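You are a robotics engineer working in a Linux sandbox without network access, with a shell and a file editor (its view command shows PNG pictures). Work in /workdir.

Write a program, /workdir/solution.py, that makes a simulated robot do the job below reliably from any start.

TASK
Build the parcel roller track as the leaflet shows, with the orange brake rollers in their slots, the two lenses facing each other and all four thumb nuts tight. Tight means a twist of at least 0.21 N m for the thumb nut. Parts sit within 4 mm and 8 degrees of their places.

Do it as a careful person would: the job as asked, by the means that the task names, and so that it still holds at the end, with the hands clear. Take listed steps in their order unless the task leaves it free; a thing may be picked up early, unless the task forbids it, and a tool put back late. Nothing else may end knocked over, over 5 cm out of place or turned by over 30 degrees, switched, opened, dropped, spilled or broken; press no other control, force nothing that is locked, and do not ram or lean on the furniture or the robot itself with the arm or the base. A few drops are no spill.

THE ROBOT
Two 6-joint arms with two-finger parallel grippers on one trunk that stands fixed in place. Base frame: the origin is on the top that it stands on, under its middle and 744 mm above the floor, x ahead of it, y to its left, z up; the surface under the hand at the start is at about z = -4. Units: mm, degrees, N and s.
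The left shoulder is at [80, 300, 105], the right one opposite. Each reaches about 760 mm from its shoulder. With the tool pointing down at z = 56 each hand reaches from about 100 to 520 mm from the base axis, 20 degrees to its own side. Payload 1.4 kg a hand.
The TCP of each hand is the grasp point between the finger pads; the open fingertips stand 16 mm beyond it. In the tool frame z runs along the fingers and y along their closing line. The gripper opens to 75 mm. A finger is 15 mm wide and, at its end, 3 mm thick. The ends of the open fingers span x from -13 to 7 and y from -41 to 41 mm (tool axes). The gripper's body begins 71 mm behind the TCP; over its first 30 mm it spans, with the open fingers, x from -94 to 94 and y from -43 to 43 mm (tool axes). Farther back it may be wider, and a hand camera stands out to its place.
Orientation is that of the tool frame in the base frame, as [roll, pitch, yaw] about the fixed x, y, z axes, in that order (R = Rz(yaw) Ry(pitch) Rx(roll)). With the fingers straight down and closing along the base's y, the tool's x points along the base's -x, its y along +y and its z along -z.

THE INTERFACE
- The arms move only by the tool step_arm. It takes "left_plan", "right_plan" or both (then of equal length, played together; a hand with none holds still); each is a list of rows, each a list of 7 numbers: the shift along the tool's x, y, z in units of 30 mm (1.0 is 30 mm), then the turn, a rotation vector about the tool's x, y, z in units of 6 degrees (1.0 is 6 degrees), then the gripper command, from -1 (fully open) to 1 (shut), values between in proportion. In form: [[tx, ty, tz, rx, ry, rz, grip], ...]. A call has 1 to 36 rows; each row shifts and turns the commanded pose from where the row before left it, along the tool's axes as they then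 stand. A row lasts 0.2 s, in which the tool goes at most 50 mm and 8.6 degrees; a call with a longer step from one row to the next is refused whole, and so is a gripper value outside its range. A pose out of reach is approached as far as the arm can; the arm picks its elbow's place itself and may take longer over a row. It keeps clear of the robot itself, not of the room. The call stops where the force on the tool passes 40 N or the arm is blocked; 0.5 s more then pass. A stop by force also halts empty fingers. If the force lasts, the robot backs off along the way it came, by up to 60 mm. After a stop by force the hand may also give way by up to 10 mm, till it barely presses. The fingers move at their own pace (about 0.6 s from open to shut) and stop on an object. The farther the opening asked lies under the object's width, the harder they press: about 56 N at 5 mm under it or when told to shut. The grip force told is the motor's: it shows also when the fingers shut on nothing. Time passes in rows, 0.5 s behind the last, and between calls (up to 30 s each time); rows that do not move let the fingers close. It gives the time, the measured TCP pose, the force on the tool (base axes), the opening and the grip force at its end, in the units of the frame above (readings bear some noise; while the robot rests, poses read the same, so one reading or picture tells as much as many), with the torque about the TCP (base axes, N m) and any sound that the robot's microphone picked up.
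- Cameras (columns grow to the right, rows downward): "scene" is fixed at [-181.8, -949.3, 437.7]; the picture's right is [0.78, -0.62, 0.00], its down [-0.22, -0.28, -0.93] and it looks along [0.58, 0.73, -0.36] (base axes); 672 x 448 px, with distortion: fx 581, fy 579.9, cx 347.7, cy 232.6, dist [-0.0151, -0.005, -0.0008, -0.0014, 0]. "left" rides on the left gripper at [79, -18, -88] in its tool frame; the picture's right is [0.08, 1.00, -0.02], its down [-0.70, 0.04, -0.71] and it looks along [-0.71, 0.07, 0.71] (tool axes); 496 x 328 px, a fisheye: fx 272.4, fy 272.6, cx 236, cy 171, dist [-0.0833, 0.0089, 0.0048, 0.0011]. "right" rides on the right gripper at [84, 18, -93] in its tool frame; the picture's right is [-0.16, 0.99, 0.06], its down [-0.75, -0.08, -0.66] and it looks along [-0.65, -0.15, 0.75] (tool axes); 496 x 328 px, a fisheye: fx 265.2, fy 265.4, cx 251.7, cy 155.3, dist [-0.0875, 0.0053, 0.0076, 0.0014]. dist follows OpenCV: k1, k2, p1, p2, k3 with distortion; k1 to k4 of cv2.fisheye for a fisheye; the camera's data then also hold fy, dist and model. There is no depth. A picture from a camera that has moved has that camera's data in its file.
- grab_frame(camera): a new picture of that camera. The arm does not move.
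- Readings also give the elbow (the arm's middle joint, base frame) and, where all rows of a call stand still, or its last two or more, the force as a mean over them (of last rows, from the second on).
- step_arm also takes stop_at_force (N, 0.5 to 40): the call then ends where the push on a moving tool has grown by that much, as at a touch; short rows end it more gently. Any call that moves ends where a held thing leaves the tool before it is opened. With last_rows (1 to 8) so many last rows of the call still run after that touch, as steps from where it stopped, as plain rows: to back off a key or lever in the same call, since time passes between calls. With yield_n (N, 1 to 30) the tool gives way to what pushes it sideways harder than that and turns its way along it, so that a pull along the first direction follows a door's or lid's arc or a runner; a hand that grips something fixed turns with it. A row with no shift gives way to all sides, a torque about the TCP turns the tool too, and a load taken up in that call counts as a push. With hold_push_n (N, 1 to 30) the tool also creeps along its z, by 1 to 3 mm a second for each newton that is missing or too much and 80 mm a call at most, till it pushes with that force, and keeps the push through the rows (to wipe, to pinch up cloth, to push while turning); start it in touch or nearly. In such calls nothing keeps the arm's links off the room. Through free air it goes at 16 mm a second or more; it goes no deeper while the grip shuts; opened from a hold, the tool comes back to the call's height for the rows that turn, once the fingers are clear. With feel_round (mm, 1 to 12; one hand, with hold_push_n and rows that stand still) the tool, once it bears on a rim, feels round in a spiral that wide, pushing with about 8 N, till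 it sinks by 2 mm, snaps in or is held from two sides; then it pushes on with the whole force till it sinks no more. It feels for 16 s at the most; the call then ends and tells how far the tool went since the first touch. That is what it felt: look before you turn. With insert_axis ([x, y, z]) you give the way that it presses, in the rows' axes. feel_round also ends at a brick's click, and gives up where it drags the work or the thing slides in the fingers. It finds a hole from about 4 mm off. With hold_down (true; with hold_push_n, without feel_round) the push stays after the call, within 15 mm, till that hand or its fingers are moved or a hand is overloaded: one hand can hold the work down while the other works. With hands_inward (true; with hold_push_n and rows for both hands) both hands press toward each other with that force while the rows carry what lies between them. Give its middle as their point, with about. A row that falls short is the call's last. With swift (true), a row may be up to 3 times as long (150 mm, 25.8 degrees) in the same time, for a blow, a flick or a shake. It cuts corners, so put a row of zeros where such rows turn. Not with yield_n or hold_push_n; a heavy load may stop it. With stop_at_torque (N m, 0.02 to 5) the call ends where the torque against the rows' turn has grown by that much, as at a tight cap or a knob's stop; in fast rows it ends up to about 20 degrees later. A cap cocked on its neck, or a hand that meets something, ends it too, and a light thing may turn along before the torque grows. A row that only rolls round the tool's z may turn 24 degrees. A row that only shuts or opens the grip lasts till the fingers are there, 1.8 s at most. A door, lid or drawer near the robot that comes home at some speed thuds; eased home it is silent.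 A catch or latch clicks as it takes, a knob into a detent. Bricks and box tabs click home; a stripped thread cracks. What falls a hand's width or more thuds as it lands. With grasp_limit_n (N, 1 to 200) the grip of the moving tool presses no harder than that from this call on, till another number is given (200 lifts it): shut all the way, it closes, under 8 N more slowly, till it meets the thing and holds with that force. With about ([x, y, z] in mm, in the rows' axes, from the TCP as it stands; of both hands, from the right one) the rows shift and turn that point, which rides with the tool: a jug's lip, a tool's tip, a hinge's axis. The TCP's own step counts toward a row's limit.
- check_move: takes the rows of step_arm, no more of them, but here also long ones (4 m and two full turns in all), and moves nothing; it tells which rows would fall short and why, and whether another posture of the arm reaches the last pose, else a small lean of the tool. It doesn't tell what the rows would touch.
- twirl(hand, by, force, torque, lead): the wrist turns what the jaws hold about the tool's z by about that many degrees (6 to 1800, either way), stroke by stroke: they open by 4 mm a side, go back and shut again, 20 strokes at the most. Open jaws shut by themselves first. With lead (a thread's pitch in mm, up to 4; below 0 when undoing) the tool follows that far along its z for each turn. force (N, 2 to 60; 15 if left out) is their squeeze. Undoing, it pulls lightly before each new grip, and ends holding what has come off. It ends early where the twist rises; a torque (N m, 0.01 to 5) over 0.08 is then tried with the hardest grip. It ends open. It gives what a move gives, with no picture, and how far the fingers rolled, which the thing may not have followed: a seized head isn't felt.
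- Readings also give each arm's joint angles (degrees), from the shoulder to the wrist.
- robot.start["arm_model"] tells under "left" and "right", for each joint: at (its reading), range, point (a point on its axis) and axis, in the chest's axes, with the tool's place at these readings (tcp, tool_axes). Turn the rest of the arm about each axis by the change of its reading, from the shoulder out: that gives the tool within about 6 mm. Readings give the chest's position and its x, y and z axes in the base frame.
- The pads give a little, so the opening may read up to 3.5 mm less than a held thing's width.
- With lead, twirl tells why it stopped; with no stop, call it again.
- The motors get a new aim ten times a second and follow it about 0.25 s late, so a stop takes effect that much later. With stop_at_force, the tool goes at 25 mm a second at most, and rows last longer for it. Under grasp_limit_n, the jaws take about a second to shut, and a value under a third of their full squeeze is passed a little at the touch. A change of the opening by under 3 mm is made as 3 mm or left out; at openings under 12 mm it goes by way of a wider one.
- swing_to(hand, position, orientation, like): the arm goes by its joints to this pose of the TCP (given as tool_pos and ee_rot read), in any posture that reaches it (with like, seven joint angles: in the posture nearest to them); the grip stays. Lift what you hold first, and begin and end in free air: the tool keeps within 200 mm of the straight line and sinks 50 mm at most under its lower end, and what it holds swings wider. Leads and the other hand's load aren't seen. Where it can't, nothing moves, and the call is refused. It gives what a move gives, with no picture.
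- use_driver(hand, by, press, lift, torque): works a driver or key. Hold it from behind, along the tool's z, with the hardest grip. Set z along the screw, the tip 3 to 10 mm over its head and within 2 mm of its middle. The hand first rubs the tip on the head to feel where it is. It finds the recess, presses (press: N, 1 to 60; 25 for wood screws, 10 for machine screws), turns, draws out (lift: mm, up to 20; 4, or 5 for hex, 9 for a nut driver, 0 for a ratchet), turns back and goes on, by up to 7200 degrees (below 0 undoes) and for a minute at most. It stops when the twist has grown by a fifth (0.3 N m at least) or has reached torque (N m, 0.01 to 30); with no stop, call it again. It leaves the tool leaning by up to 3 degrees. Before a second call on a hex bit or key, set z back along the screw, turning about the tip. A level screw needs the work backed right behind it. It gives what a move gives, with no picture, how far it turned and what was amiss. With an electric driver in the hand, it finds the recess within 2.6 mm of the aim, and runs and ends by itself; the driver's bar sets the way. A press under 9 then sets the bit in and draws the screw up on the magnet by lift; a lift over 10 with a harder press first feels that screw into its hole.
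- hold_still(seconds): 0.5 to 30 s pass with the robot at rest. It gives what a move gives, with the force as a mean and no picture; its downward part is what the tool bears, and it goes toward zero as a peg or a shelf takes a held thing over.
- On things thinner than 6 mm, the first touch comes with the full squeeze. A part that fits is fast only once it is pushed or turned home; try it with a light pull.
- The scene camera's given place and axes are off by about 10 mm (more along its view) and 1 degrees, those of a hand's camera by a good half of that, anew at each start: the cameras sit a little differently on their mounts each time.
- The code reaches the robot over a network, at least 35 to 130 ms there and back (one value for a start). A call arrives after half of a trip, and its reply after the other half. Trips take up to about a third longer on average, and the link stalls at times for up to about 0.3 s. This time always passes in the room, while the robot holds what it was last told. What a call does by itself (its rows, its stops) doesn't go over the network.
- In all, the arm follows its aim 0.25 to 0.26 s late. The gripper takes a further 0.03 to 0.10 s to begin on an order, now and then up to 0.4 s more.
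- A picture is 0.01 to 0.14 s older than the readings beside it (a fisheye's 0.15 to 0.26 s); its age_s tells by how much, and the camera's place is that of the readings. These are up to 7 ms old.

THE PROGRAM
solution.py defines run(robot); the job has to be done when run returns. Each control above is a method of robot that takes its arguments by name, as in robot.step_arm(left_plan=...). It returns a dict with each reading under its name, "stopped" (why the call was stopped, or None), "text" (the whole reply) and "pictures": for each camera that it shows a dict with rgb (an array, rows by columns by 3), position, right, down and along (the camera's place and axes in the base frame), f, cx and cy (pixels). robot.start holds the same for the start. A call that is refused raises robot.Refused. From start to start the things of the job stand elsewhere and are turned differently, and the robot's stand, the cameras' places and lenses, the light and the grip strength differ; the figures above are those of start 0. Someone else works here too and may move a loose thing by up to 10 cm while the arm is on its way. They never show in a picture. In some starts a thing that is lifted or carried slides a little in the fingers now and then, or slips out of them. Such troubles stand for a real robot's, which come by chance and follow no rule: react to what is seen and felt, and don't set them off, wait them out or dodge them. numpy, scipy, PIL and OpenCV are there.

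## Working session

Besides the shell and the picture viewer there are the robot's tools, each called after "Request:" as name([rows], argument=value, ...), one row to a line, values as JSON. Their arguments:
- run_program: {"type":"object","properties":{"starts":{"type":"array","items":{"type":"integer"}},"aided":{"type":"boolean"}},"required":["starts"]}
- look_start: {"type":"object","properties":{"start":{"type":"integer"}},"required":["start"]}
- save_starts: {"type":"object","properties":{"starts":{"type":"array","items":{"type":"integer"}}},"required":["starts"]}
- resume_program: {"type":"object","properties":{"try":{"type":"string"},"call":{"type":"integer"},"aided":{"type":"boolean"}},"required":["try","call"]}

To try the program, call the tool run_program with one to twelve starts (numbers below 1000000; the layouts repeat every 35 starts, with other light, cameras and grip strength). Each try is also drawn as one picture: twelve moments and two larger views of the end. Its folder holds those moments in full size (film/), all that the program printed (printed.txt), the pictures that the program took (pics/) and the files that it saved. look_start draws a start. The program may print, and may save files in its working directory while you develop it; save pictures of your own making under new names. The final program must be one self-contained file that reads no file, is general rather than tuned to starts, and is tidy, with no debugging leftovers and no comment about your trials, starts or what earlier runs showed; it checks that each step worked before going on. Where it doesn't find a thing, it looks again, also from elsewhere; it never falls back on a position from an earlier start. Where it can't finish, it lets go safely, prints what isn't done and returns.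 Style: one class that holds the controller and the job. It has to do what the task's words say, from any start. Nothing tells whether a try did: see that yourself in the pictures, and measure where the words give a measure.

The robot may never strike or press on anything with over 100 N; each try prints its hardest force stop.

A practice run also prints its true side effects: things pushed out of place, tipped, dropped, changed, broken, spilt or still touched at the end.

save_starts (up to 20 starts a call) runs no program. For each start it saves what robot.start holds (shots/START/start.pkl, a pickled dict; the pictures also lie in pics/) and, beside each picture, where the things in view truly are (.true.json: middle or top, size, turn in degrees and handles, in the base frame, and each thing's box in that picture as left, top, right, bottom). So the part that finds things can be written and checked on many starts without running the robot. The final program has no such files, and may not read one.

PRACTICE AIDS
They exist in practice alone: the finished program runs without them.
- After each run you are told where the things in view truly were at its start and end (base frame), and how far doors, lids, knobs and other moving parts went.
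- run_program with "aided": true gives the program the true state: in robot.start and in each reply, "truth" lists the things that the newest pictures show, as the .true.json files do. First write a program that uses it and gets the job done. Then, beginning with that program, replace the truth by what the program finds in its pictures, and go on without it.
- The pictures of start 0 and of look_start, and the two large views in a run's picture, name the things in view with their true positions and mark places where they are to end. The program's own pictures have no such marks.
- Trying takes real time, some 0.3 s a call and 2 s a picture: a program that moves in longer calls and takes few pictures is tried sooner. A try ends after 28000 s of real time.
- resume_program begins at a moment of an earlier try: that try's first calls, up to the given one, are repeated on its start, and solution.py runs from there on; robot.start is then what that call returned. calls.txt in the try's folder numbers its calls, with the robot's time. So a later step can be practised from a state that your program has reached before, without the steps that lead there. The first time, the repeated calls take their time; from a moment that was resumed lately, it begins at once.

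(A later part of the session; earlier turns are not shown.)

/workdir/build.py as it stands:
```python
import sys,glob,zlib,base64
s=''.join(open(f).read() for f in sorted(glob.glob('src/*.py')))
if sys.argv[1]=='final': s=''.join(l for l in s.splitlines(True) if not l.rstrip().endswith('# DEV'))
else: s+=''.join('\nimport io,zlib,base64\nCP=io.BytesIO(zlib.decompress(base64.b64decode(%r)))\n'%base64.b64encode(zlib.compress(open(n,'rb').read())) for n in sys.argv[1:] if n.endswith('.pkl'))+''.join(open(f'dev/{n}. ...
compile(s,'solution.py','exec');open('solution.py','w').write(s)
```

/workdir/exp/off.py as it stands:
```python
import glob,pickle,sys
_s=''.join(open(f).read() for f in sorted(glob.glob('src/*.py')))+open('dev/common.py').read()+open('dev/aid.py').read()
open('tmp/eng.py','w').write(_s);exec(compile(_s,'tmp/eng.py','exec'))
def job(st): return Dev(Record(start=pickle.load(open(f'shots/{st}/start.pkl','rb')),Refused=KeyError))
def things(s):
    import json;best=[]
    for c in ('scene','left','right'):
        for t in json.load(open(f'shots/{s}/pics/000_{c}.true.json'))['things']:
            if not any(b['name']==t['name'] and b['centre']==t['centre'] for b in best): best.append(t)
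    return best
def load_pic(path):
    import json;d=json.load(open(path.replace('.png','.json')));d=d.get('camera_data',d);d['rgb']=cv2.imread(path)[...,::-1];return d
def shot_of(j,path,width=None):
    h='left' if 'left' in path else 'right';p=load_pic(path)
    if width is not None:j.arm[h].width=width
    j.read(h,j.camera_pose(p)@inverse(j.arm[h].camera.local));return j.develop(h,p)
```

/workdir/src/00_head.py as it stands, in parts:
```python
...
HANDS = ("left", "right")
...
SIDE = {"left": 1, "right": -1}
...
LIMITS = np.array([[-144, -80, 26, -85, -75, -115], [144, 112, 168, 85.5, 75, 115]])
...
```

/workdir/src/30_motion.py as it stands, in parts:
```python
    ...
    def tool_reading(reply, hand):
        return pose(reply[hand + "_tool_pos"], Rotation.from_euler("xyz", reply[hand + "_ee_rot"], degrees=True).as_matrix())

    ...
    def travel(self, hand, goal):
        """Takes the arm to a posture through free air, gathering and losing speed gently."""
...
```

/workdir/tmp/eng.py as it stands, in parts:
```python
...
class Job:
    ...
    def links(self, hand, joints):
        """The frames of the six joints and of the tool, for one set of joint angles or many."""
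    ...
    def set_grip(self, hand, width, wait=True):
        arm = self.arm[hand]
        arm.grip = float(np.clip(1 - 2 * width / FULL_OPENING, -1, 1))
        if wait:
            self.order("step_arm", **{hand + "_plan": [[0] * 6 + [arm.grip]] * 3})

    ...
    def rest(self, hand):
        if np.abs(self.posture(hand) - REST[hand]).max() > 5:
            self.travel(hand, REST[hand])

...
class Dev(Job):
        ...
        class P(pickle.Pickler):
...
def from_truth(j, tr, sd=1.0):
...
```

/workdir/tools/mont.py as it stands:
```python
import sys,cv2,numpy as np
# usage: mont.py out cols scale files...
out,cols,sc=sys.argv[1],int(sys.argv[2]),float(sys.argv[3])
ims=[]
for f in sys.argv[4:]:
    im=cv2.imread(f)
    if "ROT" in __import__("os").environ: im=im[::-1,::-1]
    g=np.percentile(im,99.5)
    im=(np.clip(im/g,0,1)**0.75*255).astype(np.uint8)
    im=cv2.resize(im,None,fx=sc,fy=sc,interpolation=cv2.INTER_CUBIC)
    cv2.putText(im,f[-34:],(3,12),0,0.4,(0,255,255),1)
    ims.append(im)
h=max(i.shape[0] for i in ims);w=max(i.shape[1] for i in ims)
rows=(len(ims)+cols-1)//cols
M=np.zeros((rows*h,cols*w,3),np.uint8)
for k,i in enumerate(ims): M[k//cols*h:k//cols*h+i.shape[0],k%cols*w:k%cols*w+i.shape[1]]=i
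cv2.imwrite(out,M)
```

```bash
cd /workdir; cat > exp/t8.py <<'E'
from off import *
j=job(28);rng=np.random.default_rng(0)
for h in HANDS:
  for want in (150,330):
    Q=rng.uniform(LIMITS[0]+[0,5,5,5,8,8],LIMITS[1]-[0,5,5,6,8,8],(400000,6));Q[:,0]=0
    F=j.links(h,Q);C=F[-1]@j.arm[h].camera.local;P=C[:,:3,3]-j.arm[h].foot
    el=np.degrees(np.arcsin(-C[:,2,2]));r=np.hypot(P[:,0],P[:,1]);hit=P-C[:,:3,2]*(P[:,2]/C[:,2,2])[:,None]
    cost=((el-90)/15)**2+((P[:,2]-400)/25)**2+((r-want)/40)**2
    for i in np.argsort(cost)[:4]: print(h,want,Q[i].round(),'el',el[i].round(),P[i].round(),hit[i].round(),'right',C[i,:3,0],'down',C[i,:3,1])
E
python3 exp/t8.py; python3 tools/mont.py tmp/m.png 2 1.2 shots/{3,9,16,23}/pics/000_scene.png
```

```text
left 150 [   0.  -42.  113.   79.   43. -102.] el 74.0 [ 114. -136.  411.] [ 219. -196.    0.] right [-0.94 -0.28 -0.2 ] down [-0.24  0.95 -0.2 ]
left 150 [  0. -50. 121.  77.  50. -98.] el 68.0 [  75. -134.  395.] [ 199. -232.    0.] right [-0.95 -0.2  -0.25] down [-0.13  0.95 -0.28]
left 150 [   0.  -44.  114.   73.   38. -104.] el 69.0 [ 117. -136.  410.] [ 268. -161.    0.] right [-0.89 -0.34 -0.31] down [-0.3   0.94 -0.17]
left 150 [  0. -48. 119.  73.  42. -97.] el 67.0 [  88. -138.  392.] [ 253. -183.    0.] right [-0.91 -0.23 -0.35] down [-0.18  0.97 -0.18]
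left 330 [  0.   3.  82.  72.  40. -89.] el 76.0 [ 307. -141.  399.] [ 405. -158.    0.] right [-0.96 -0.14 -0.23] down [-0.13  0.99 -0.07]
left 330 [  0.  -0.  84.  76.  30. -92.] el 78.0 [ 301. -142.  387.] [370. -98.   0.] right [-0.96 -0.2  -0.19] down [-0.22  0.97  0.07]
left 330 [  0.   3.  86.  78.  36. -98.] el 89.0 [ 320. -139.  376.] [ 317. -143.    0.] right [-0.96 -0.27  0.01] down [-0.27  0.96 -0.01]
left 330 [  0.   4.  78.  79. -35. 107.] el 72.0 [316. 141. 404.] [447. 118.   0.] right [ 0.95 -0.07  0.31] down [-0.09 -1.    0.03]
right 150 [  0. -44. 119.  77. -47. 104.] el 75.0 [115. 139. 404.] [178. 229.   0.] right [ 0.98 -0.19  0.11] down [-0.16 -0.96 -0.24]
right 150 [  0. -42. 120.  77. -50.  87.] el 70.0 [ 89. 142. 390.] [198. 232.   0.] right [0.96 0.02 0.27] down [ 0.07 -0.98 -0.2 ]
right 150 [  0. -39. 113.  77. -44.  93.] el 72.0 [111. 145. 408.] [231. 196.   0.] right [ 0.96 -0.07  0.27] down [-0.04 -0.99 -0.13]
right 150 [  0. -47. 124.  77. -58.  93.] el 66.0 [ 73. 133. 402.] [162. 293.   0.] right [ 0.98 -0.02  0.21] down [ 0.06 -0.93 -0.36]
right 330 [  0.  -3.  88.  77. -32. 100.] el 87.0 [303. 145. 390.] [306. 128.   0.] right [ 0.98 -0.22  0.02] down [-0.22 -0.97  0.04]
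right 330 [  0.   2.  87.  74. -42.  90.] el 83.0 [303. 147. 391.] [339. 180.   0.] right [ 0.99 -0.04  0.09] down [-0.04 -1.   -0.09]
right 330 [  0.  -4.  93.  79. -42.  94.] el 85.0 [276. 146. 389.] [265. 180.   0.] right [ 1.   -0.09 -0.04] down [-0.1  -0.99 -0.08]
right 330 [  0.  -9. 103.  58. -42. 105.] el 80.0 [295. 141. 380.] [341. 193.   0.] right [ 0.97 -0.23  0.09] down [-0.21 -0.96 -0.16]
```

View /workdir/tmp/m.png

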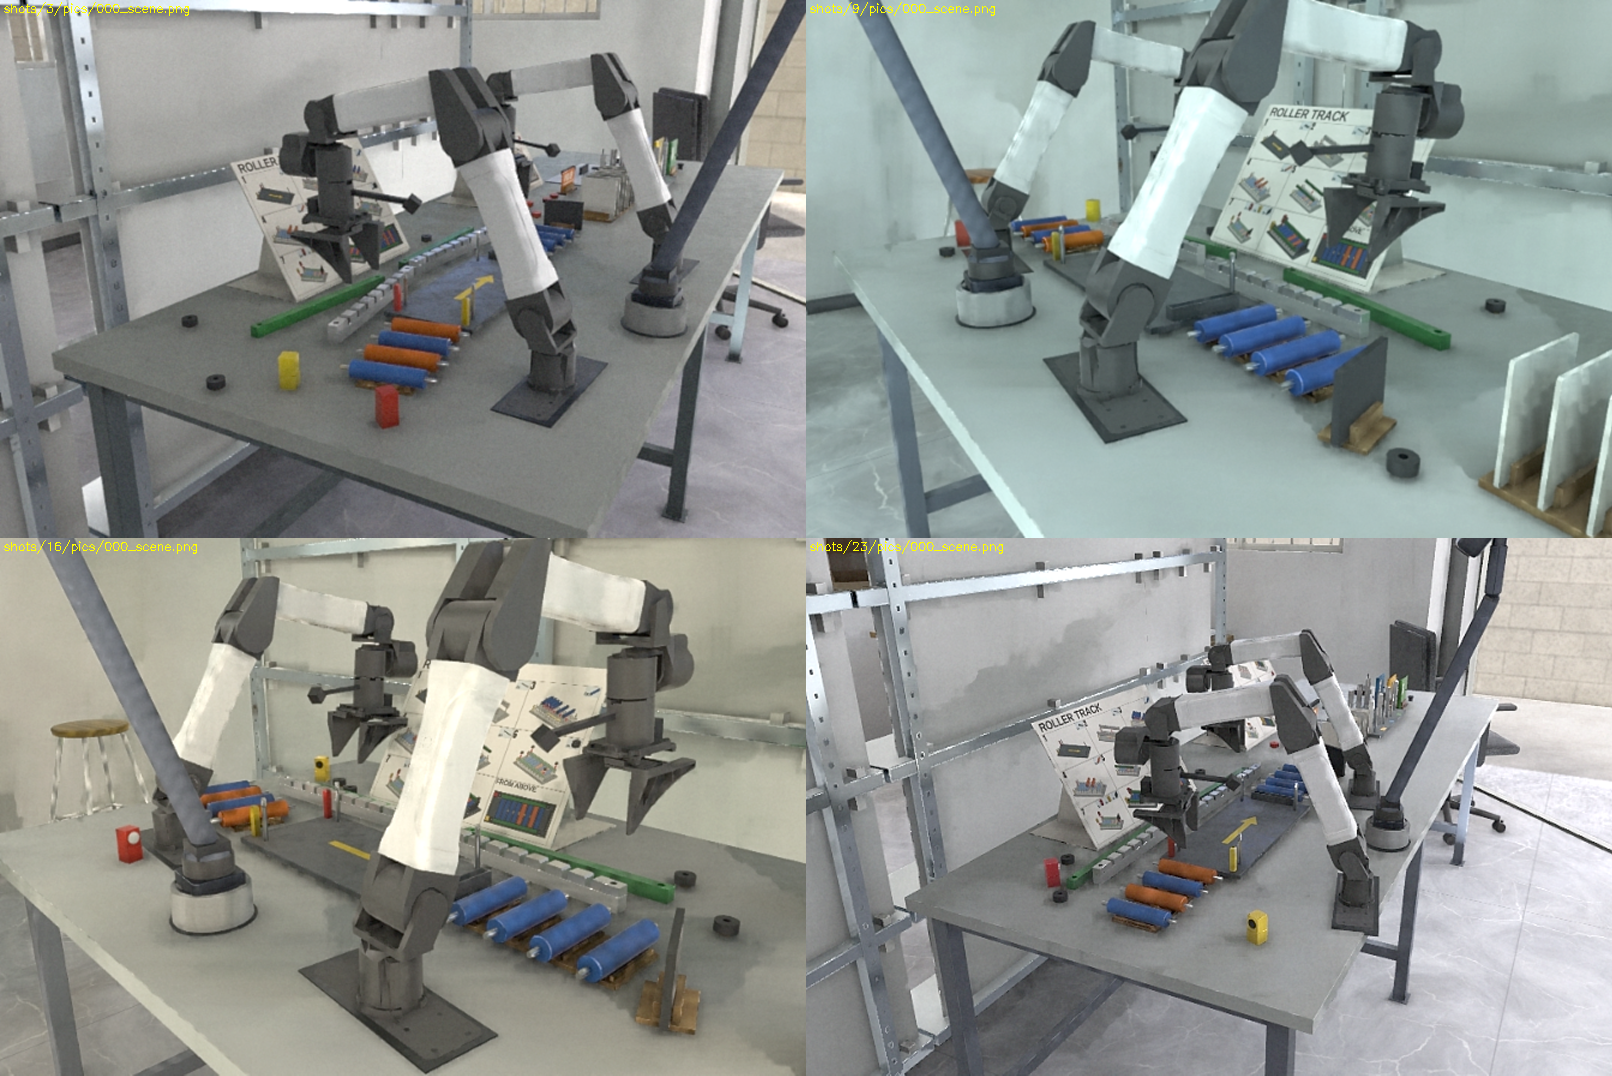

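```bash
cd /workdir; cat > dev/e5.py <<'E'
def main(j):
    from_truth(j,j.robot.start['truth']);j.base=j.parts[0];album=[]
    def shoot(h):
        p=j.robot.grab_frame(camera=h)['pictures'][h];album.append((h,p,{o:j.tool_reading(j.reply,o) for o in HANDS},{o:j.arm[o].width for o in HANDS}))
    for h in HANDS:j.rest(h)
    for h in HANDS:
        s=SIDE[h];j.set_grip(h,2,wait=False)
        for q1,m in ((-28,1),(0,1),(30,1),(60,1),(80,-1),(50,-1),(20,-1),(-10,-1),(-40,-1)):
            j.travel(h,np.array([q1*s,0,85,77,36*m*s,-96*m*s]));shoot(h)
        j.rest(h)
    pickle.dump((album,j.robot.start),open('album.pkl','wb'))
E
python3 build.py aid e5
```

```text
(no output)
```

Request:
run_program(starts=[2,3,5,9,10,16,20,22,23,30,31,33], aided=true)

```text
start 2: the program ran to its end; ended at 96 s after 42 calls; force stops 0; side effects: none; picture: runs/020_start2/film.png
truly, at the start (base frame, mm): track base middle [237.0, -38.0, 39.0], turned -100.0 degrees; slotted rail middle [491.0, 86.0, 15.0], turned -114.0 degrees; guide bar middle [558.0, 110.0, 8.0], turned -107.0 degrees; slotted rail middle [369.0, -305.0, 15.0], turned -102.0 degrees; guide bar middle [448.0, -308.0, 8.0], turned -94.0 degrees; roller middle [408.0, 396.0, 18.0], turned -99.0 degrees; roller middle [218.0, -472.0, 18.0], turned -102.0 degrees; roller middle [389.0, 278.0, 18.0], turned -99.0 degrees; roller middle [254.0, -296.0, 18.0], turned -102.0 degrees; brake roller middle [379.0, 219.0, 18.0], turned -99.0 degrees; roller middle [230.0, -413.0, 18.0], turned -102.0 degrees; brake roller middle [399.0, 337.0, 18.0], turned -99.0 degrees; roller middle [242.0, -355.0, 18.0], turned -102.0 degrees; end stop middle [99.0, -486.0, 42.0], turned 54.0 degrees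; light sensor middle [486.0, 433.0, 23.0], turned 4.0 degrees; reflector middle [631.0, 180.0, 23.0], turned -23.0 degrees
truly, at the end (base frame, mm): track base middle [237.0, -38.0, 39.0], turned -100.0 degrees; slotted rail middle [491.0, 86.0, 15.0], turned -114.0 degrees; guide bar middle [558.0, 110.0, 8.0], turned -107.0 degrees; slotted rail middle [369.0, -305.0, 15.0], turned -102.0 degrees; guide bar middle [448.0, -308.0, 8.0], turned -94.0 degrees; roller middle [408.0, 396.0, 18.0], turned -99.0 degrees; roller middle [218.0, -472.0, 18.0], turned -102.0 degrees; roller middle [389.0, 278.0, 18.0], turned -99.0 degrees; roller middle [254.0, -296.0, 18.0], turned -102.0 degrees; brake roller middle [379.0, 219.0, 18.0], turned -99.0 degrees; roller middle [230.0, -413.0, 18.0], turned -102.0 degrees; brake roller middle [399.0, 337.0, 18.0], turned -99.0 degrees; roller middle [242.0, -355.0, 18.0], turned -102.0 degrees; end stop middle [99.0, -486.0, 42.0], turned 54.0 degrees; light sensor middle [486.0, 433.0, 23.0], turned 4.0 degrees; reflector middle [631.0, 180.0, 23.0], turned -23.0 degrees

start 3: the program ran to its end; ended at 98 s after 42 calls; force stops 0; side effects: none; picture: runs/020_start3/film.png
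truly, at the start (base frame, mm): track base middle [333.0, 21.0, 36.0], turned -87.0 degrees; slotted rail middle [444.0, 193.0, 14.0], turned -79.0 degrees; guide bar middle [526.0, 238.0, 7.0], turned -94.0 degrees; slotted rail middle [484.0, -162.0, 14.0], turned -92.0 degrees; guide bar middle [533.0, -177.0, 7.0], turned -87.0 degrees; roller middle [256.0, 423.0, 16.0], turned -77.0 degrees; roller middle [357.0, -398.0, 16.0], turned -89.0 degrees; roller middle [282.0, 315.0, 16.0], turned -77.0 degrees; roller middle [355.0, -231.0, 16.0], turned -89.0 degrees; brake roller middle [294.0, 261.0, 16.0], turned -77.0 degrees; roller middle [356.0, -342.0, 16.0], turned -89.0 degrees; brake roller middle [269.0, 369.0, 16.0], turned -77.0 degrees; roller middle [356.0, -286.0, 16.0], turned -89.0 degrees; end stop middle [361.0, -486.0, 39.0], turned 103.0 degrees; light sensor middle [374.0, 496.0, 21.0], turned -64.0 degrees; reflector middle [199.0, 507.0, 21.0], turned -31.0 degrees
truly, at the end (base frame, mm): track base middle [333.0, 21.0, 36.0], turned -87.0 degrees; slotted rail middle [444.0, 193.0, 14.0], turned -79.0 degrees; guide bar middle [526.0, 238.0, 7.0], turned -94.0 degrees; slotted rail middle [484.0, -162.0, 14.0], turned -92.0 degrees; guide bar middle [533.0, -177.0, 7.0], turned -87.0 degrees; roller middle [256.0, 423.0, 16.0], turned -77.0 degrees; roller middle [357.0, -398.0, 16.0], turned -89.0 degrees; roller middle [282.0, 315.0, 16.0], turned -77.0 degrees; roller middle [355.0, -231.0, 16.0], turned -89.0 degrees; brake roller middle [294.0, 261.0, 16.0], turned -77.0 degrees; roller middle [356.0, -342.0, 16.0], turned -89.0 degrees; brake roller middle [269.0, 369.0, 16.0], turned -77.0 degrees; roller middle [356.0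, -286.0, 16.0], turned -89.0 degrees; end stop middle [361.0, -486.0, 39.0], turned 103.0 degrees; light sensor middle [374.0, 496.0, 21.0], turned -64.0 degrees; reflector middle [199.0, 507.0, 21.0], turned -31.0 degrees

start 5: the program ran to its end; ended at 95 s after 42 calls; force stops 0; side effects: none; picture: runs/020_start5/film.png
truly, at the start (base frame, mm): track base middle [353.0, -126.0, 36.0], turned -80.0 degrees; slotted rail middle [460.0, 137.0, 13.0], turned -74.0 degrees; guide bar middle [512.0, 138.0, 6.0], turned -79.0 degrees; slotted rail middle [510.0, -268.0, 13.0], turned 99.0 degrees; guide bar middle [586.0, -269.0, 6.0], turned -77.0 degrees; roller middle [270.0, 295.0, 16.0], turned -111.0 degrees; roller middle [428.0, -532.0, 16.0], turned -83.0 degrees; roller middle [230.0, 190.0, 16.0], turned -111.0 degrees; roller middle [406.0, -364.0, 16.0], turned -83.0 degrees; brake roller middle [209.0, 137.0, 16.0], turned -111.0 degrees; roller middle [421.0, -476.0, 16.0], turned -83.0 degrees; brake roller middle [250.0, 242.0, 16.0], turned -111.0 degrees; roller middle [414.0, -420.0, 16.0], turned -83.0 degrees; end stop middle [439.0, -624.0, 39.0], turned 65.0 degrees; light sensor middle [178.0, 348.0, 21.0], turned 62.0 degrees; reflector middle [401.0, 433.0, 21.0], turned 138.0 degrees
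truly, at the end (base frame, mm): track base middle [353.0, -126.0, 36.0], turned -80.0 degrees; slotted rail middle [460.0, 137.0, 13.0], turned -74.0 degrees; guide bar middle [512.0, 138.0, 6.0], turned -79.0 degrees; slotted rail middle [510.0, -268.0, 13.0], turned 99.0 degrees; guide bar middle [586.0, -269.0, 6.0], turned -77.0 degrees; roller middle [270.0, 295.0, 16.0], turned -111.0 degrees; roller middle [428.0, -532.0, 16.0], turned -83.0 degrees; roller middle [230.0, 190.0, 16.0], turned -111.0 degrees; roller middle [406.0, -364.0, 16.0], turned -83.0 degrees; brake roller middle [209.0, 137.0, 16.0], turned -111.0 degrees; roller middle [421.0, -476.0, 16.0], turned -83.0 degrees; brake roller middle [250.0, 242.0, 16.0], turned -111.0 degrees; roller middle [414.0, -420.0, 16.0], turned -83.0 degrees; end stop middle [439.0, -624.0, 39.0], turned 65.0 degrees; light sensor middle [178.0, 348.0, 21.0], turned 62.0 degrees; reflector middle [401.0, 433.0, 21.0], turned 138.0 degrees

start 9: the program ran to its end; ended at 95 s after 42 calls; force stops 0; side effects: none; picture: runs/020_start9/film.png
truly, at the start (base frame, mm): track base middle [232.0, 22.0, 39.0], turned -85.0 degrees; slotted rail middle [348.0, 261.0, 16.0], turned -79.0 degrees; guide bar middle [406.0, 260.0, 9.0], turned -76.0 degrees; slotted rail middle [379.0, -153.0, 16.0], turned -82.0 degrees; guide bar middle [464.0, -232.0, 9.0], turned -90.0 degrees; roller middle [189.0, 476.0, 19.0], turned -84.0 degrees; roller middle [277.0, -415.0, 19.0], turned -84.0 degrees; roller middle [202.0, 359.0, 19.0], turned -84.0 degrees; roller middle [257.0, -240.0, 19.0], turned -84.0 degrees; brake roller middle [208.0, 300.0, 19.0], turned -84.0 degrees; roller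 middle [271.0, -357.0, 19.0], turned -84.0 degrees; brake roller middle [195.0, 417.0, 19.0], turned -84.0 degrees; roller middle [264.0, -296.0, 19.0], turned -84.0 degrees; end stop middle [236.0, -505.0, 42.0], turned 114.0 degrees; light sensor middle [333.0, 548.0, 24.0], turned -63.0 degrees; reflector middle [29.0, 449.0, 24.0], turned 74.0 degrees
truly, at the end (base frame, mm): track base middle [232.0, 22.0, 39.0], turned -85.0 degrees; slotted rail middle [348.0, 261.0, 16.0], turned -79.0 degrees; guide bar middle [406.0, 260.0, 9.0], turned -76.0 degrees; slotted rail middle [379.0, -153.0, 16.0], turned -82.0 degrees; guide bar middle [464.0, -232.0, 9.0], turned -90.0 degrees; roller middle [189.0, 476.0, 19.0], turned -84.0 degrees; roller middle [277.0, -415.0, 19.0], turned -84.0 degrees; roller middle [202.0, 359.0, 19.0], turned -84.0 degrees; roller middle [257.0, -240.0, 19.0], turned -84.0 degrees; brake roller middle [208.0, 300.0, 19.0], turned -84.0 degrees; roller middle [271.0, -357.0, 19.0], turned -84.0 degrees; brake roller middle [195.0, 417.0, 19.0], turned -84.0 degrees; roller middle [264.0, -296.0, 19.0], turned -84.0 degrees; end stop middle [236.0, -505.0, 42.0], turned 114.0 degrees; light sensor middle [333.0, 548.0, 24.0], turned -63.0 degrees; reflector middle [29.0, 449.0, 24.0], turned 74.0 degrees

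start 10: the program ran to its end; ended at 95 s after 42 calls; force stops 0; side effects: none; picture: runs/020_start10/film.png
truly, at the start (base frame, mm): track base middle [327.0, 3.0, 36.0], turned -75.0 degrees; slotted rail middle [412.0, 266.0, 11.0], turned -76.0 degrees; guide bar middle [468.0, 273.0, 4.0], turned -83.0 degrees; slotted rail middle [509.0, -163.0, 11.0], turned -81.0 degrees; guide bar middle [577.0, -139.0, 4.0], turned -68.0 degrees; roller middle [210.0, 425.0, 14.0], turned -74.0 degrees; roller middle [448.0, -409.0, 14.0], turned -75.0 degrees; roller middle [244.0, 307.0, 14.0], turned -74.0 degrees; roller middle [401.0, -233.0, 14.0], turned -75.0 degrees; brake roller middle [261.0, 249.0, 14.0], turned -74.0 degrees; roller middle [432.0, -351.0, 14.0], turned -75.0 degrees; brake roller middle [227.0, 366.0, 14.0], turned -74.0 degrees; roller middle [416.0, -292.0, 14.0], turned -75.0 degrees; end stop middle [400.0, -521.0, 39.0], turned 137.0 degrees; light sensor middle [133.0, 180.0, 19.0], turned -173.0 degrees; thumb nut middle [38.0, 454.0, 2.0], turned -178.0 degrees
truly, at the end (base frame, mm): track base middle [327.0, 3.0, 36.0], turned -75.0 degrees; slotted rail middle [412.0, 266.0, 11.0], turned -76.0 degrees; guide bar middle [468.0, 273.0, 4.0], turned -83.0 degrees; slotted rail middle [509.0, -163.0, 11.0], turned -81.0 degrees; guide bar middle [577.0, -139.0, 4.0], turned -68.0 degrees; roller middle [210.0, 425.0, 14.0], turned -74.0 degrees; roller middle [448.0, -409.0, 14.0], turned -75.0 degrees; roller middle [244.0, 307.0, 14.0], turned -74.0 degrees; roller middle [401.0, -233.0, 14.0], turned -75.0 degrees; brake roller middle [261.0, 249.0, 14.0], turned -74.0 degrees; roller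 middle [432.0, -351.0, 14.0], turned -75.0 degrees; brake roller middle [227.0, 366.0, 14.0], turned -74.0 degrees; roller middle [416.0, -292.0, 14.0], turned -75.0 degrees; end stop middle [400.0, -521.0, 39.0], turned 137.0 degrees; light sensor middle [133.0, 180.0, 19.0], turned -173.0 degrees; reflector middle [156.0, 497.0, 19.0], turned 80.0 degrees

start 16: the program ran to its end; ended at 98 s after 42 calls; force stops 0; side effects: none; picture: runs/020_start16/film.png
truly, at the start (base frame, mm): track base middle [254.0, 31.0, 41.0], turned -86.0 degrees; slotted rail middle [378.0, 302.0, 16.0], turned -83.0 degrees; guide bar middle [421.0, 265.0, 9.0], turned -84.0 degrees; slotted rail middle [404.0, -140.0, 16.0], turned 92.0 degrees; guide bar middle [466.0, -163.0, 9.0], turned -84.0 degrees; roller middle [223.0, 498.0, 19.0], turned -94.0 degrees; roller middle [293.0, -399.0, 19.0], turned -84.0 degrees; roller middle [215.0, 377.0, 19.0], turned -94.0 degrees; roller middle [274.0, -218.0, 19.0], turned -84.0 degrees; brake roller middle [211.0, 316.0, 19.0], turned -94.0 degrees; roller middle [287.0, -339.0, 19.0], turned -84.0 degrees; brake roller middle [219.0, 438.0, 19.0], turned -94.0 degrees; roller middle [280.0, -278.0, 19.0], turned -84.0 degrees; end stop middle [262.0, -480.0, 44.0], turned 118.0 degrees; light sensor middle [471.0, 514.0, 25.0], turned 126.0 degrees; reflector middle [-19.0, 276.0, 25.0], turned 19.0 degrees
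truly, at the end (base frame, mm): track base middle [254.0, 31.0, 41.0], turned -86.0 degrees; slotted rail middle [378.0, 302.0, 16.0], turned -83.0 degrees; guide bar middle [421.0, 265.0, 9.0], turned -84.0 degrees; slotted rail middle [404.0, -140.0, 16.0], turned 92.0 degrees; guide bar middle [466.0, -163.0, 9.0], turned -84.0 degrees; roller middle [223.0, 498.0, 19.0], turned -94.0 degrees; roller middle [293.0, -399.0, 19.0], turned -84.0 degrees; roller middle [215.0, 377.0, 19.0], turned -94.0 degrees; roller middle [274.0, -218.0, 19.0], turned -84.0 degrees; brake roller middle [211.0, 316.0, 19.0], turned -94.0 degrees; roller middle [287.0, -339.0, 19.0], turned -84.0 degrees; brake roller middle [219.0, 438.0, 19.0], turned -94.0 degrees; roller middle [280.0, -278.0, 19.0], turned -84.0 degrees; end stop middle [262.0, -480.0, 44.0], turned 118.0 degrees; light sensor middle [471.0, 514.0, 25.0], turned 126.0 degrees; reflector middle [-19.0, 276.0, 25.0], turned 19.0 degrees

start 20: the program ran to its end; ended at 98 s after 42 calls; force stops 0; side effects: none; picture: runs/020_start20/film.png
truly, at the start (base frame, mm): track base middle [284.0, 184.0, 33.0], turned -81.0 degrees; slotted rail middle [458.0, 325.0, 10.0], turned -90.0 degrees; guide bar middle [517.0, 339.0, 3.0], turned -90.0 degrees; slotted rail middle [435.0, -47.0, 10.0], turned -88.0 degrees; guide bar middle [489.0, -98.0, 3.0], turned -88.0 degrees; roller middle [282.0, 601.0, 13.0], turned -75.0 degrees; roller middle [234.0, -247.0, 13.0], turned -88.0 degrees; roller middle [311.0, 493.0, 13.0], turned -75.0 degrees; roller middle [229.0, -81.0, 13.0], turned -88.0 degrees; brake roller middle [325.0, 438.0, 13.0], turned -75.0 degrees; roller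 middle [232.0, -193.0, 13.0], turned -88.0 degrees; brake roller middle [296.0, 547.0, 13.0], turned -75.0 degrees; roller middle [231.0, -137.0, 13.0], turned -88.0 degrees; end stop middle [264.0, -314.0, 35.0], turned -85.0 degrees; light sensor middle [154.0, 661.0, 18.0], turned -121.0 degrees; reflector middle [76.0, 593.0, 18.0], turned 129.0 degrees
truly, at the end (base frame, mm): track base middle [284.0, 184.0, 33.0], turned -81.0 degrees; slotted rail middle [458.0, 325.0, 10.0], turned -90.0 degrees; guide bar middle [517.0, 339.0, 3.0], turned -90.0 degrees; slotted rail middle [435.0, -47.0, 10.0], turned -88.0 degrees; guide bar middle [489.0, -98.0, 3.0], turned -88.0 degrees; roller middle [282.0, 601.0, 13.0], turned -75.0 degrees; roller middle [234.0, -247.0, 13.0], turned -88.0 degrees; roller middle [311.0, 493.0, 13.0], turned -75.0 degrees; roller middle [229.0, -81.0, 13.0], turned -88.0 degrees; brake roller middle [325.0, 438.0, 13.0], turned -75.0 degrees; roller middle [232.0, -193.0, 13.0], turned -88.0 degrees; brake roller middle [296.0, 547.0, 13.0], turned -75.0 degrees; roller middle [231.0, -137.0, 13.0], turned -88.0 degrees; light sensor middle [154.0, 661.0, 18.0], turned -121.0 degrees; reflector middle [76.0, 593.0, 18.0], turned 129.0 degrees; thumb nut middle [263.0, 649.0, 1.0], turned -65.0 degrees

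start 22: the program ran to its end; ended at 99 s after 42 calls; force stops 0; side effects: none; picture: runs/020_start22/film.png
truly, at the start (base frame, mm): track base middle [357.0, -29.0, 33.0], turned -95.0 degrees; slotted rail middle [497.0, 208.0, 9.0], turned -88.0 degrees; guide bar middle [554.0, 160.0, 2.0], turned -95.0 degrees; slotted rail middle [467.0, -300.0, 9.0], turned -94.0 degrees; guide bar middle [516.0, -274.0, 2.0], turned -96.0 degrees; roller middle [385.0, 391.0, 12.0], turned -97.0 degrees; roller middle [292.0, -450.0, 11.0], turned -86.0 degrees; roller middle [371.0, 274.0, 12.0], turned -97.0 degrees; roller middle [280.0, -273.0, 11.0], turned -86.0 degrees; brake roller middle [364.0, 215.0, 12.0], turned -97.0 degrees; roller middle [288.0, -391.0, 11.0], turned -86.0 degrees; brake roller middle [378.0, 332.0, 12.0], turned -97.0 degrees; roller middle [284.0, -332.0, 11.0], turned -86.0 degrees; end stop middle [194.0, -524.0, 36.0], turned 19.0 degrees; light sensor middle [188.0, 231.0, 17.0], turned -48.0 degrees; thumb nut middle [290.0, 494.0, -1.0], turned 15.0 degrees
truly, at the end (base frame, mm): track base middle [357.0, -29.0, 33.0], turned -95.0 degrees; slotted rail middle [497.0, 208.0, 9.0], turned -88.0 degrees; guide bar middle [554.0, 160.0, 2.0], turned -95.0 degrees; slotted rail middle [467.0, -300.0, 9.0], turned -94.0 degrees; guide bar middle [516.0, -274.0, 2.0], turned -96.0 degrees; roller middle [385.0, 391.0, 12.0], turned -97.0 degrees; roller middle [292.0, -450.0, 11.0], turned -86.0 degrees; roller middle [371.0, 274.0, 12.0], turned -97.0 degrees; roller middle [280.0, -273.0, 11.0], turned -86.0 degrees; brake roller middle [364.0, 215.0, 12.0], turned -97.0 degrees; roller middle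 [288.0, -391.0, 11.0], turned -86.0 degrees; brake roller middle [378.0, 332.0, 12.0], turned -97.0 degrees; roller middle [284.0, -332.0, 11.0], turned -86.0 degrees; end stop middle [194.0, -524.0, 36.0], turned 19.0 degrees; light sensor middle [188.0, 231.0, 17.0], turned -48.0 degrees; reflector middle [730.0, 125.0, 17.0], turned -43.0 degrees

start 23: the program ran to its end; ended at 95 s after 42 calls; force stops 0; side effects: none; picture: runs/020_start23/film.png
truly, at the start (base frame, mm): track base middle [339.0, 25.0, 38.0], turned -105.0 degrees; slotted rail middle [540.0, 150.0, 12.0], turned 75.0 degrees; guide bar middle [584.0, 184.0, 5.0], turned -105.0 degrees; slotted rail middle [415.0, -216.0, 12.0], turned -107.0 degrees; guide bar middle [458.0, -230.0, 5.0], turned -109.0 degrees; roller middle [456.0, 455.0, 16.0], turned -105.0 degrees; roller middle [229.0, -396.0, 15.0], turned -105.0 degrees; roller middle [424.0, 335.0, 16.0], turned -105.0 degrees; roller middle [276.0, -215.0, 15.0], turned -105.0 degrees; brake roller middle [408.0, 275.0, 16.0], turned -105.0 degrees; roller middle [245.0, -336.0, 15.0], turned -105.0 degrees; brake roller middle [440.0, 395.0, 16.0], turned -105.0 degrees; roller middle [261.0, -275.0, 15.0], turned -105.0 degrees; end stop middle [160.0, -448.0, 41.0], turned 52.0 degrees; light sensor middle [230.0, 473.0, 21.0], turned -35.0 degrees; reflector middle [674.0, 346.0, 21.0], turned -56.0 degrees
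truly, at the end (base frame, mm): track base middle [339.0, 25.0, 38.0], turned -105.0 degrees; slotted rail middle [540.0, 150.0, 12.0], turned 75.0 degrees; guide bar middle [584.0, 184.0, 5.0], turned -105.0 degrees; slotted rail middle [415.0, -216.0, 12.0], turned -107.0 degrees; guide bar middle [458.0, -230.0, 5.0], turned -109.0 degrees; roller middle [456.0, 455.0, 16.0], turned -105.0 degrees; roller middle [229.0, -396.0, 15.0], turned -105.0 degrees; roller middle [424.0, 335.0, 16.0], turned -105.0 degrees; roller middle [276.0, -215.0, 15.0], turned -105.0 degrees; brake roller middle [408.0, 275.0, 16.0], turned -105.0 degrees; roller middle [245.0, -336.0, 15.0], turned -105.0 degrees; brake roller middle [440.0, 395.0, 16.0], turned -105.0 degrees; roller middle [261.0, -275.0, 15.0], turned -105.0 degrees; end stop middle [160.0, -448.0, 41.0], turned 52.0 degrees; light sensor middle [230.0, 473.0, 21.0], turned -35.0 degrees; reflector middle [674.0, 346.0, 21.0], turned -56.0 degrees

start 30: the program ran to its end; ended at 99 s after 42 calls; force stops 0; side effects: none; picture: runs/020_start30/film.png
truly, at the start (base frame, mm): track base middle [283.0, 186.0, 35.0], turned -87.0 degrees; slotted rail middle [404.0, 405.0, 10.0], turned -81.0 degrees; guide bar middle [482.0, 403.0, 3.0], turned -95.0 degrees; slotted rail middle [427.0, 35.0, 10.0], turned -92.0 degrees; guide bar middle [487.0, -58.0, 3.0], turned -92.0 degrees; roller middle [138.0, 625.0, 14.0], turned -92.0 degrees; roller middle [307.0, -245.0, 14.0], turned -87.0 degrees; roller middle [134.0, 504.0, 14.0], turned -92.0 degrees; roller middle [297.0, -63.0, 14.0], turned -87.0 degrees; brake roller middle [132.0, 443.0, 14.0], turned -92.0 degrees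; roller middle [304.0, -184.0, 14.0], turned -87.0 degrees; brake roller middle [136.0, 565.0, 14.0], turned -92.0 degrees; roller middle [300.0, -124.0, 14.0], turned -87.0 degrees; end stop middle [328.0, -319.0, 38.0], turned 103.0 degrees; light sensor middle [418.0, 662.0, 19.0], turned 65.0 degrees; reflector middle [352.0, 604.0, 19.0], turned 132.0 degrees
truly, at the end (base frame, mm): track base middle [283.0, 186.0, 35.0], turned -87.0 degrees; slotted rail middle [404.0, 405.0, 10.0], turned -81.0 degrees; guide bar middle [482.0, 403.0, 3.0], turned -95.0 degrees; slotted rail middle [427.0, 35.0, 10.0], turned -92.0 degrees; guide bar middle [487.0, -58.0, 3.0], turned -92.0 degrees; roller middle [138.0, 625.0, 14.0], turned -92.0 degrees; roller middle [307.0, -245.0, 14.0], turned -87.0 degrees; roller middle [134.0, 504.0, 14.0], turned -92.0 degrees; roller middle [297.0, -63.0, 14.0], turned -87.0 degrees; brake roller middle [132.0, 443.0, 14.0], turned -92.0 degrees; roller middle [304.0, -184.0, 14.0], turned -87.0 degrees; brake roller middle [136.0, 565.0, 14.0], turned -92.0 degrees; roller middle [300.0, -124.0, 14.0], turned -87.0 degrees; end stop middle [328.0, -319.0, 38.0], turned 103.0 degrees; light sensor middle [418.0, 662.0, 19.0], turned 65.0 degrees; reflector middle [352.0, 604.0, 19.0], turned 132.0 degrees

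start 31: the program ran to its end; ended at 98 s after 42 calls; force stops 0; side effects: none; picture: runs/020_start31/film.png
truly, at the start (base frame, mm): track base middle [300.0, 91.0, 28.0], turned -94.0 degrees; slotted rail middle [483.0, 322.0, 7.0], turned -91.0 degrees; guide bar middle [538.0, 316.0, 0.0], turned -93.0 degrees; slotted rail middle [444.0, -139.0, 7.0], turned 87.0 degrees; guide bar middle [509.0, -85.0, 0.0], turned -100.0 degrees; roller middle [325.0, 499.0, 9.0], turned -107.0 degrees; roller middle [323.0, -312.0, 9.0], turned -97.0 degrees; roller middle [294.0, 395.0, 9.0], turned -107.0 degrees; roller middle [341.0, -150.0, 9.0], turned -96.0 degrees; brake roller middle [278.0, 343.0, 9.0], turned -107.0 degrees; roller middle [329.0, -258.0, 9.0], turned -97.0 degrees; brake roller middle [309.0, 447.0, 9.0], turned -107.0 degrees; roller middle [335.0, -204.0, 9.0], turned -97.0 degrees; end stop middle [221.0, -367.0, 31.0], turned 111.0 degrees; light sensor middle [283.0, 585.0, 14.0], turned -158.0 degrees; reflector middle [62.0, 542.0, 14.0], turned -176.0 degrees
truly, at the end (base frame, mm): track base middle [300.0, 91.0, 28.0], turned -94.0 degrees; slotted rail middle [483.0, 322.0, 7.0], turned -91.0 degrees; guide bar middle [538.0, 316.0, 0.0], turned -93.0 degrees; slotted rail middle [444.0, -139.0, 7.0], turned 87.0 degrees; guide bar middle [509.0, -85.0, 0.0], turned -100.0 degrees; roller middle [325.0, 499.0, 9.0], turned -107.0 degrees; roller middle [323.0, -312.0, 9.0], turned -97.0 degrees; roller middle [294.0, 395.0, 9.0], turned -107.0 degrees; roller middle [341.0, -150.0, 9.0], turned -96.0 degrees; brake roller middle [278.0, 343.0, 9.0], turned -107.0 degrees; roller middle [329.0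, -258.0, 9.0], turned -97.0 degrees; brake roller middle [309.0, 447.0, 9.0], turned -107.0 degrees; roller middle [335.0, -204.0, 9.0], turned -97.0 degrees; end stop middle [221.0, -367.0, 31.0], turned 111.0 degrees; light sensor middle [283.0, 585.0, 14.0], turned -158.0 degrees; reflector middle [62.0, 542.0, 14.0], turned -176.0 degrees

start 33: the program ran to its end; ended at 95 s after 42 calls; force stops 0; side effects: none; picture: runs/020_start33/film.png
truly, at the start (base frame, mm): track base middle [265.0, -25.0, 42.0], turned -100.0 degrees; slotted rail middle [423.0, 119.0, 17.0], turned -98.0 degrees; guide bar middle [476.0, 202.0, 10.0], turned -96.0 degrees; slotted rail middle [366.0, -287.0, 17.0], turned -106.0 degrees; guide bar middle [447.0, -255.0, 10.0], turned -91.0 degrees; roller middle [302.0, 413.0, 20.0], turned -90.0 degrees; roller middle [194.0, -460.0, 20.0], turned -99.0 degrees; roller middle [302.0, 292.0, 20.0], turned -90.0 degrees; roller middle [222.0, -280.0, 20.0], turned -99.0 degrees; brake roller middle [302.0, 231.0, 20.0], turned -90.0 degrees; roller middle [203.0, -400.0, 20.0], turned -99.0 degrees; brake roller middle [302.0, 353.0, 20.0], turned -90.0 degrees; roller middle [213.0, -340.0, 20.0], turned -99.0 degrees; end stop middle [155.0, -553.0, 45.0], turned 102.0 degrees; light sensor middle [532.0, 310.0, 26.0], turned -67.0 degrees; reflector middle [178.0, 377.0, 26.0], turned 112.0 degrees
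truly, at the end (base frame, mm): track base middle [265.0, -25.0, 42.0], turned -100.0 degrees; slotted rail middle [423.0, 119.0, 17.0], turned -98.0 degrees; guide bar middle [476.0, 202.0, 10.0], turned -96.0 degrees; slotted rail middle [366.0, -287.0, 17.0], turned -106.0 degrees; guide bar middle [447.0, -255.0, 10.0], turned -91.0 degrees; roller middle [302.0, 413.0, 20.0], turned -90.0 degrees; roller middle [194.0, -460.0, 20.0], turned -99.0 degrees; roller middle [302.0, 292.0, 20.0], turned -90.0 degrees; roller middle [222.0, -280.0, 20.0], turned -99.0 degrees; brake roller middle [302.0, 231.0, 20.0], turned -90.0 degrees; roller middle [203.0, -400.0, 20.0], turned -99.0 degrees; brake roller middle [302.0, 353.0, 20.0], turned -90.0 degrees; roller middle [213.0, -340.0, 20.0], turned -99.0 degrees; end stop middle [155.0, -553.0, 45.0], turned 102.0 degrees; light sensor middle [532.0, 310.0, 26.0], turned -67.0 degrees; reflector middle [178.0, 377.0, 26.0], turned 112.0 degrees
```

```bash
cd /workdir; ls -d runs/02*
```

```text
runs/020_start10
runs/020_start16
runs/020_start2
runs/020_start20
runs/020_start22
runs/020_start23
runs/020_start3
runs/020_start30
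runs/020_start31
runs/020_start33
runs/020_start5
runs/020_start9
```

```bash
cd /workdir; python3 tools/mont.py tmp/m.png 5 0.8 $(ls runs/020_start22/pics/*.png | grep -v "/000_")
```

```text
(no output)
```

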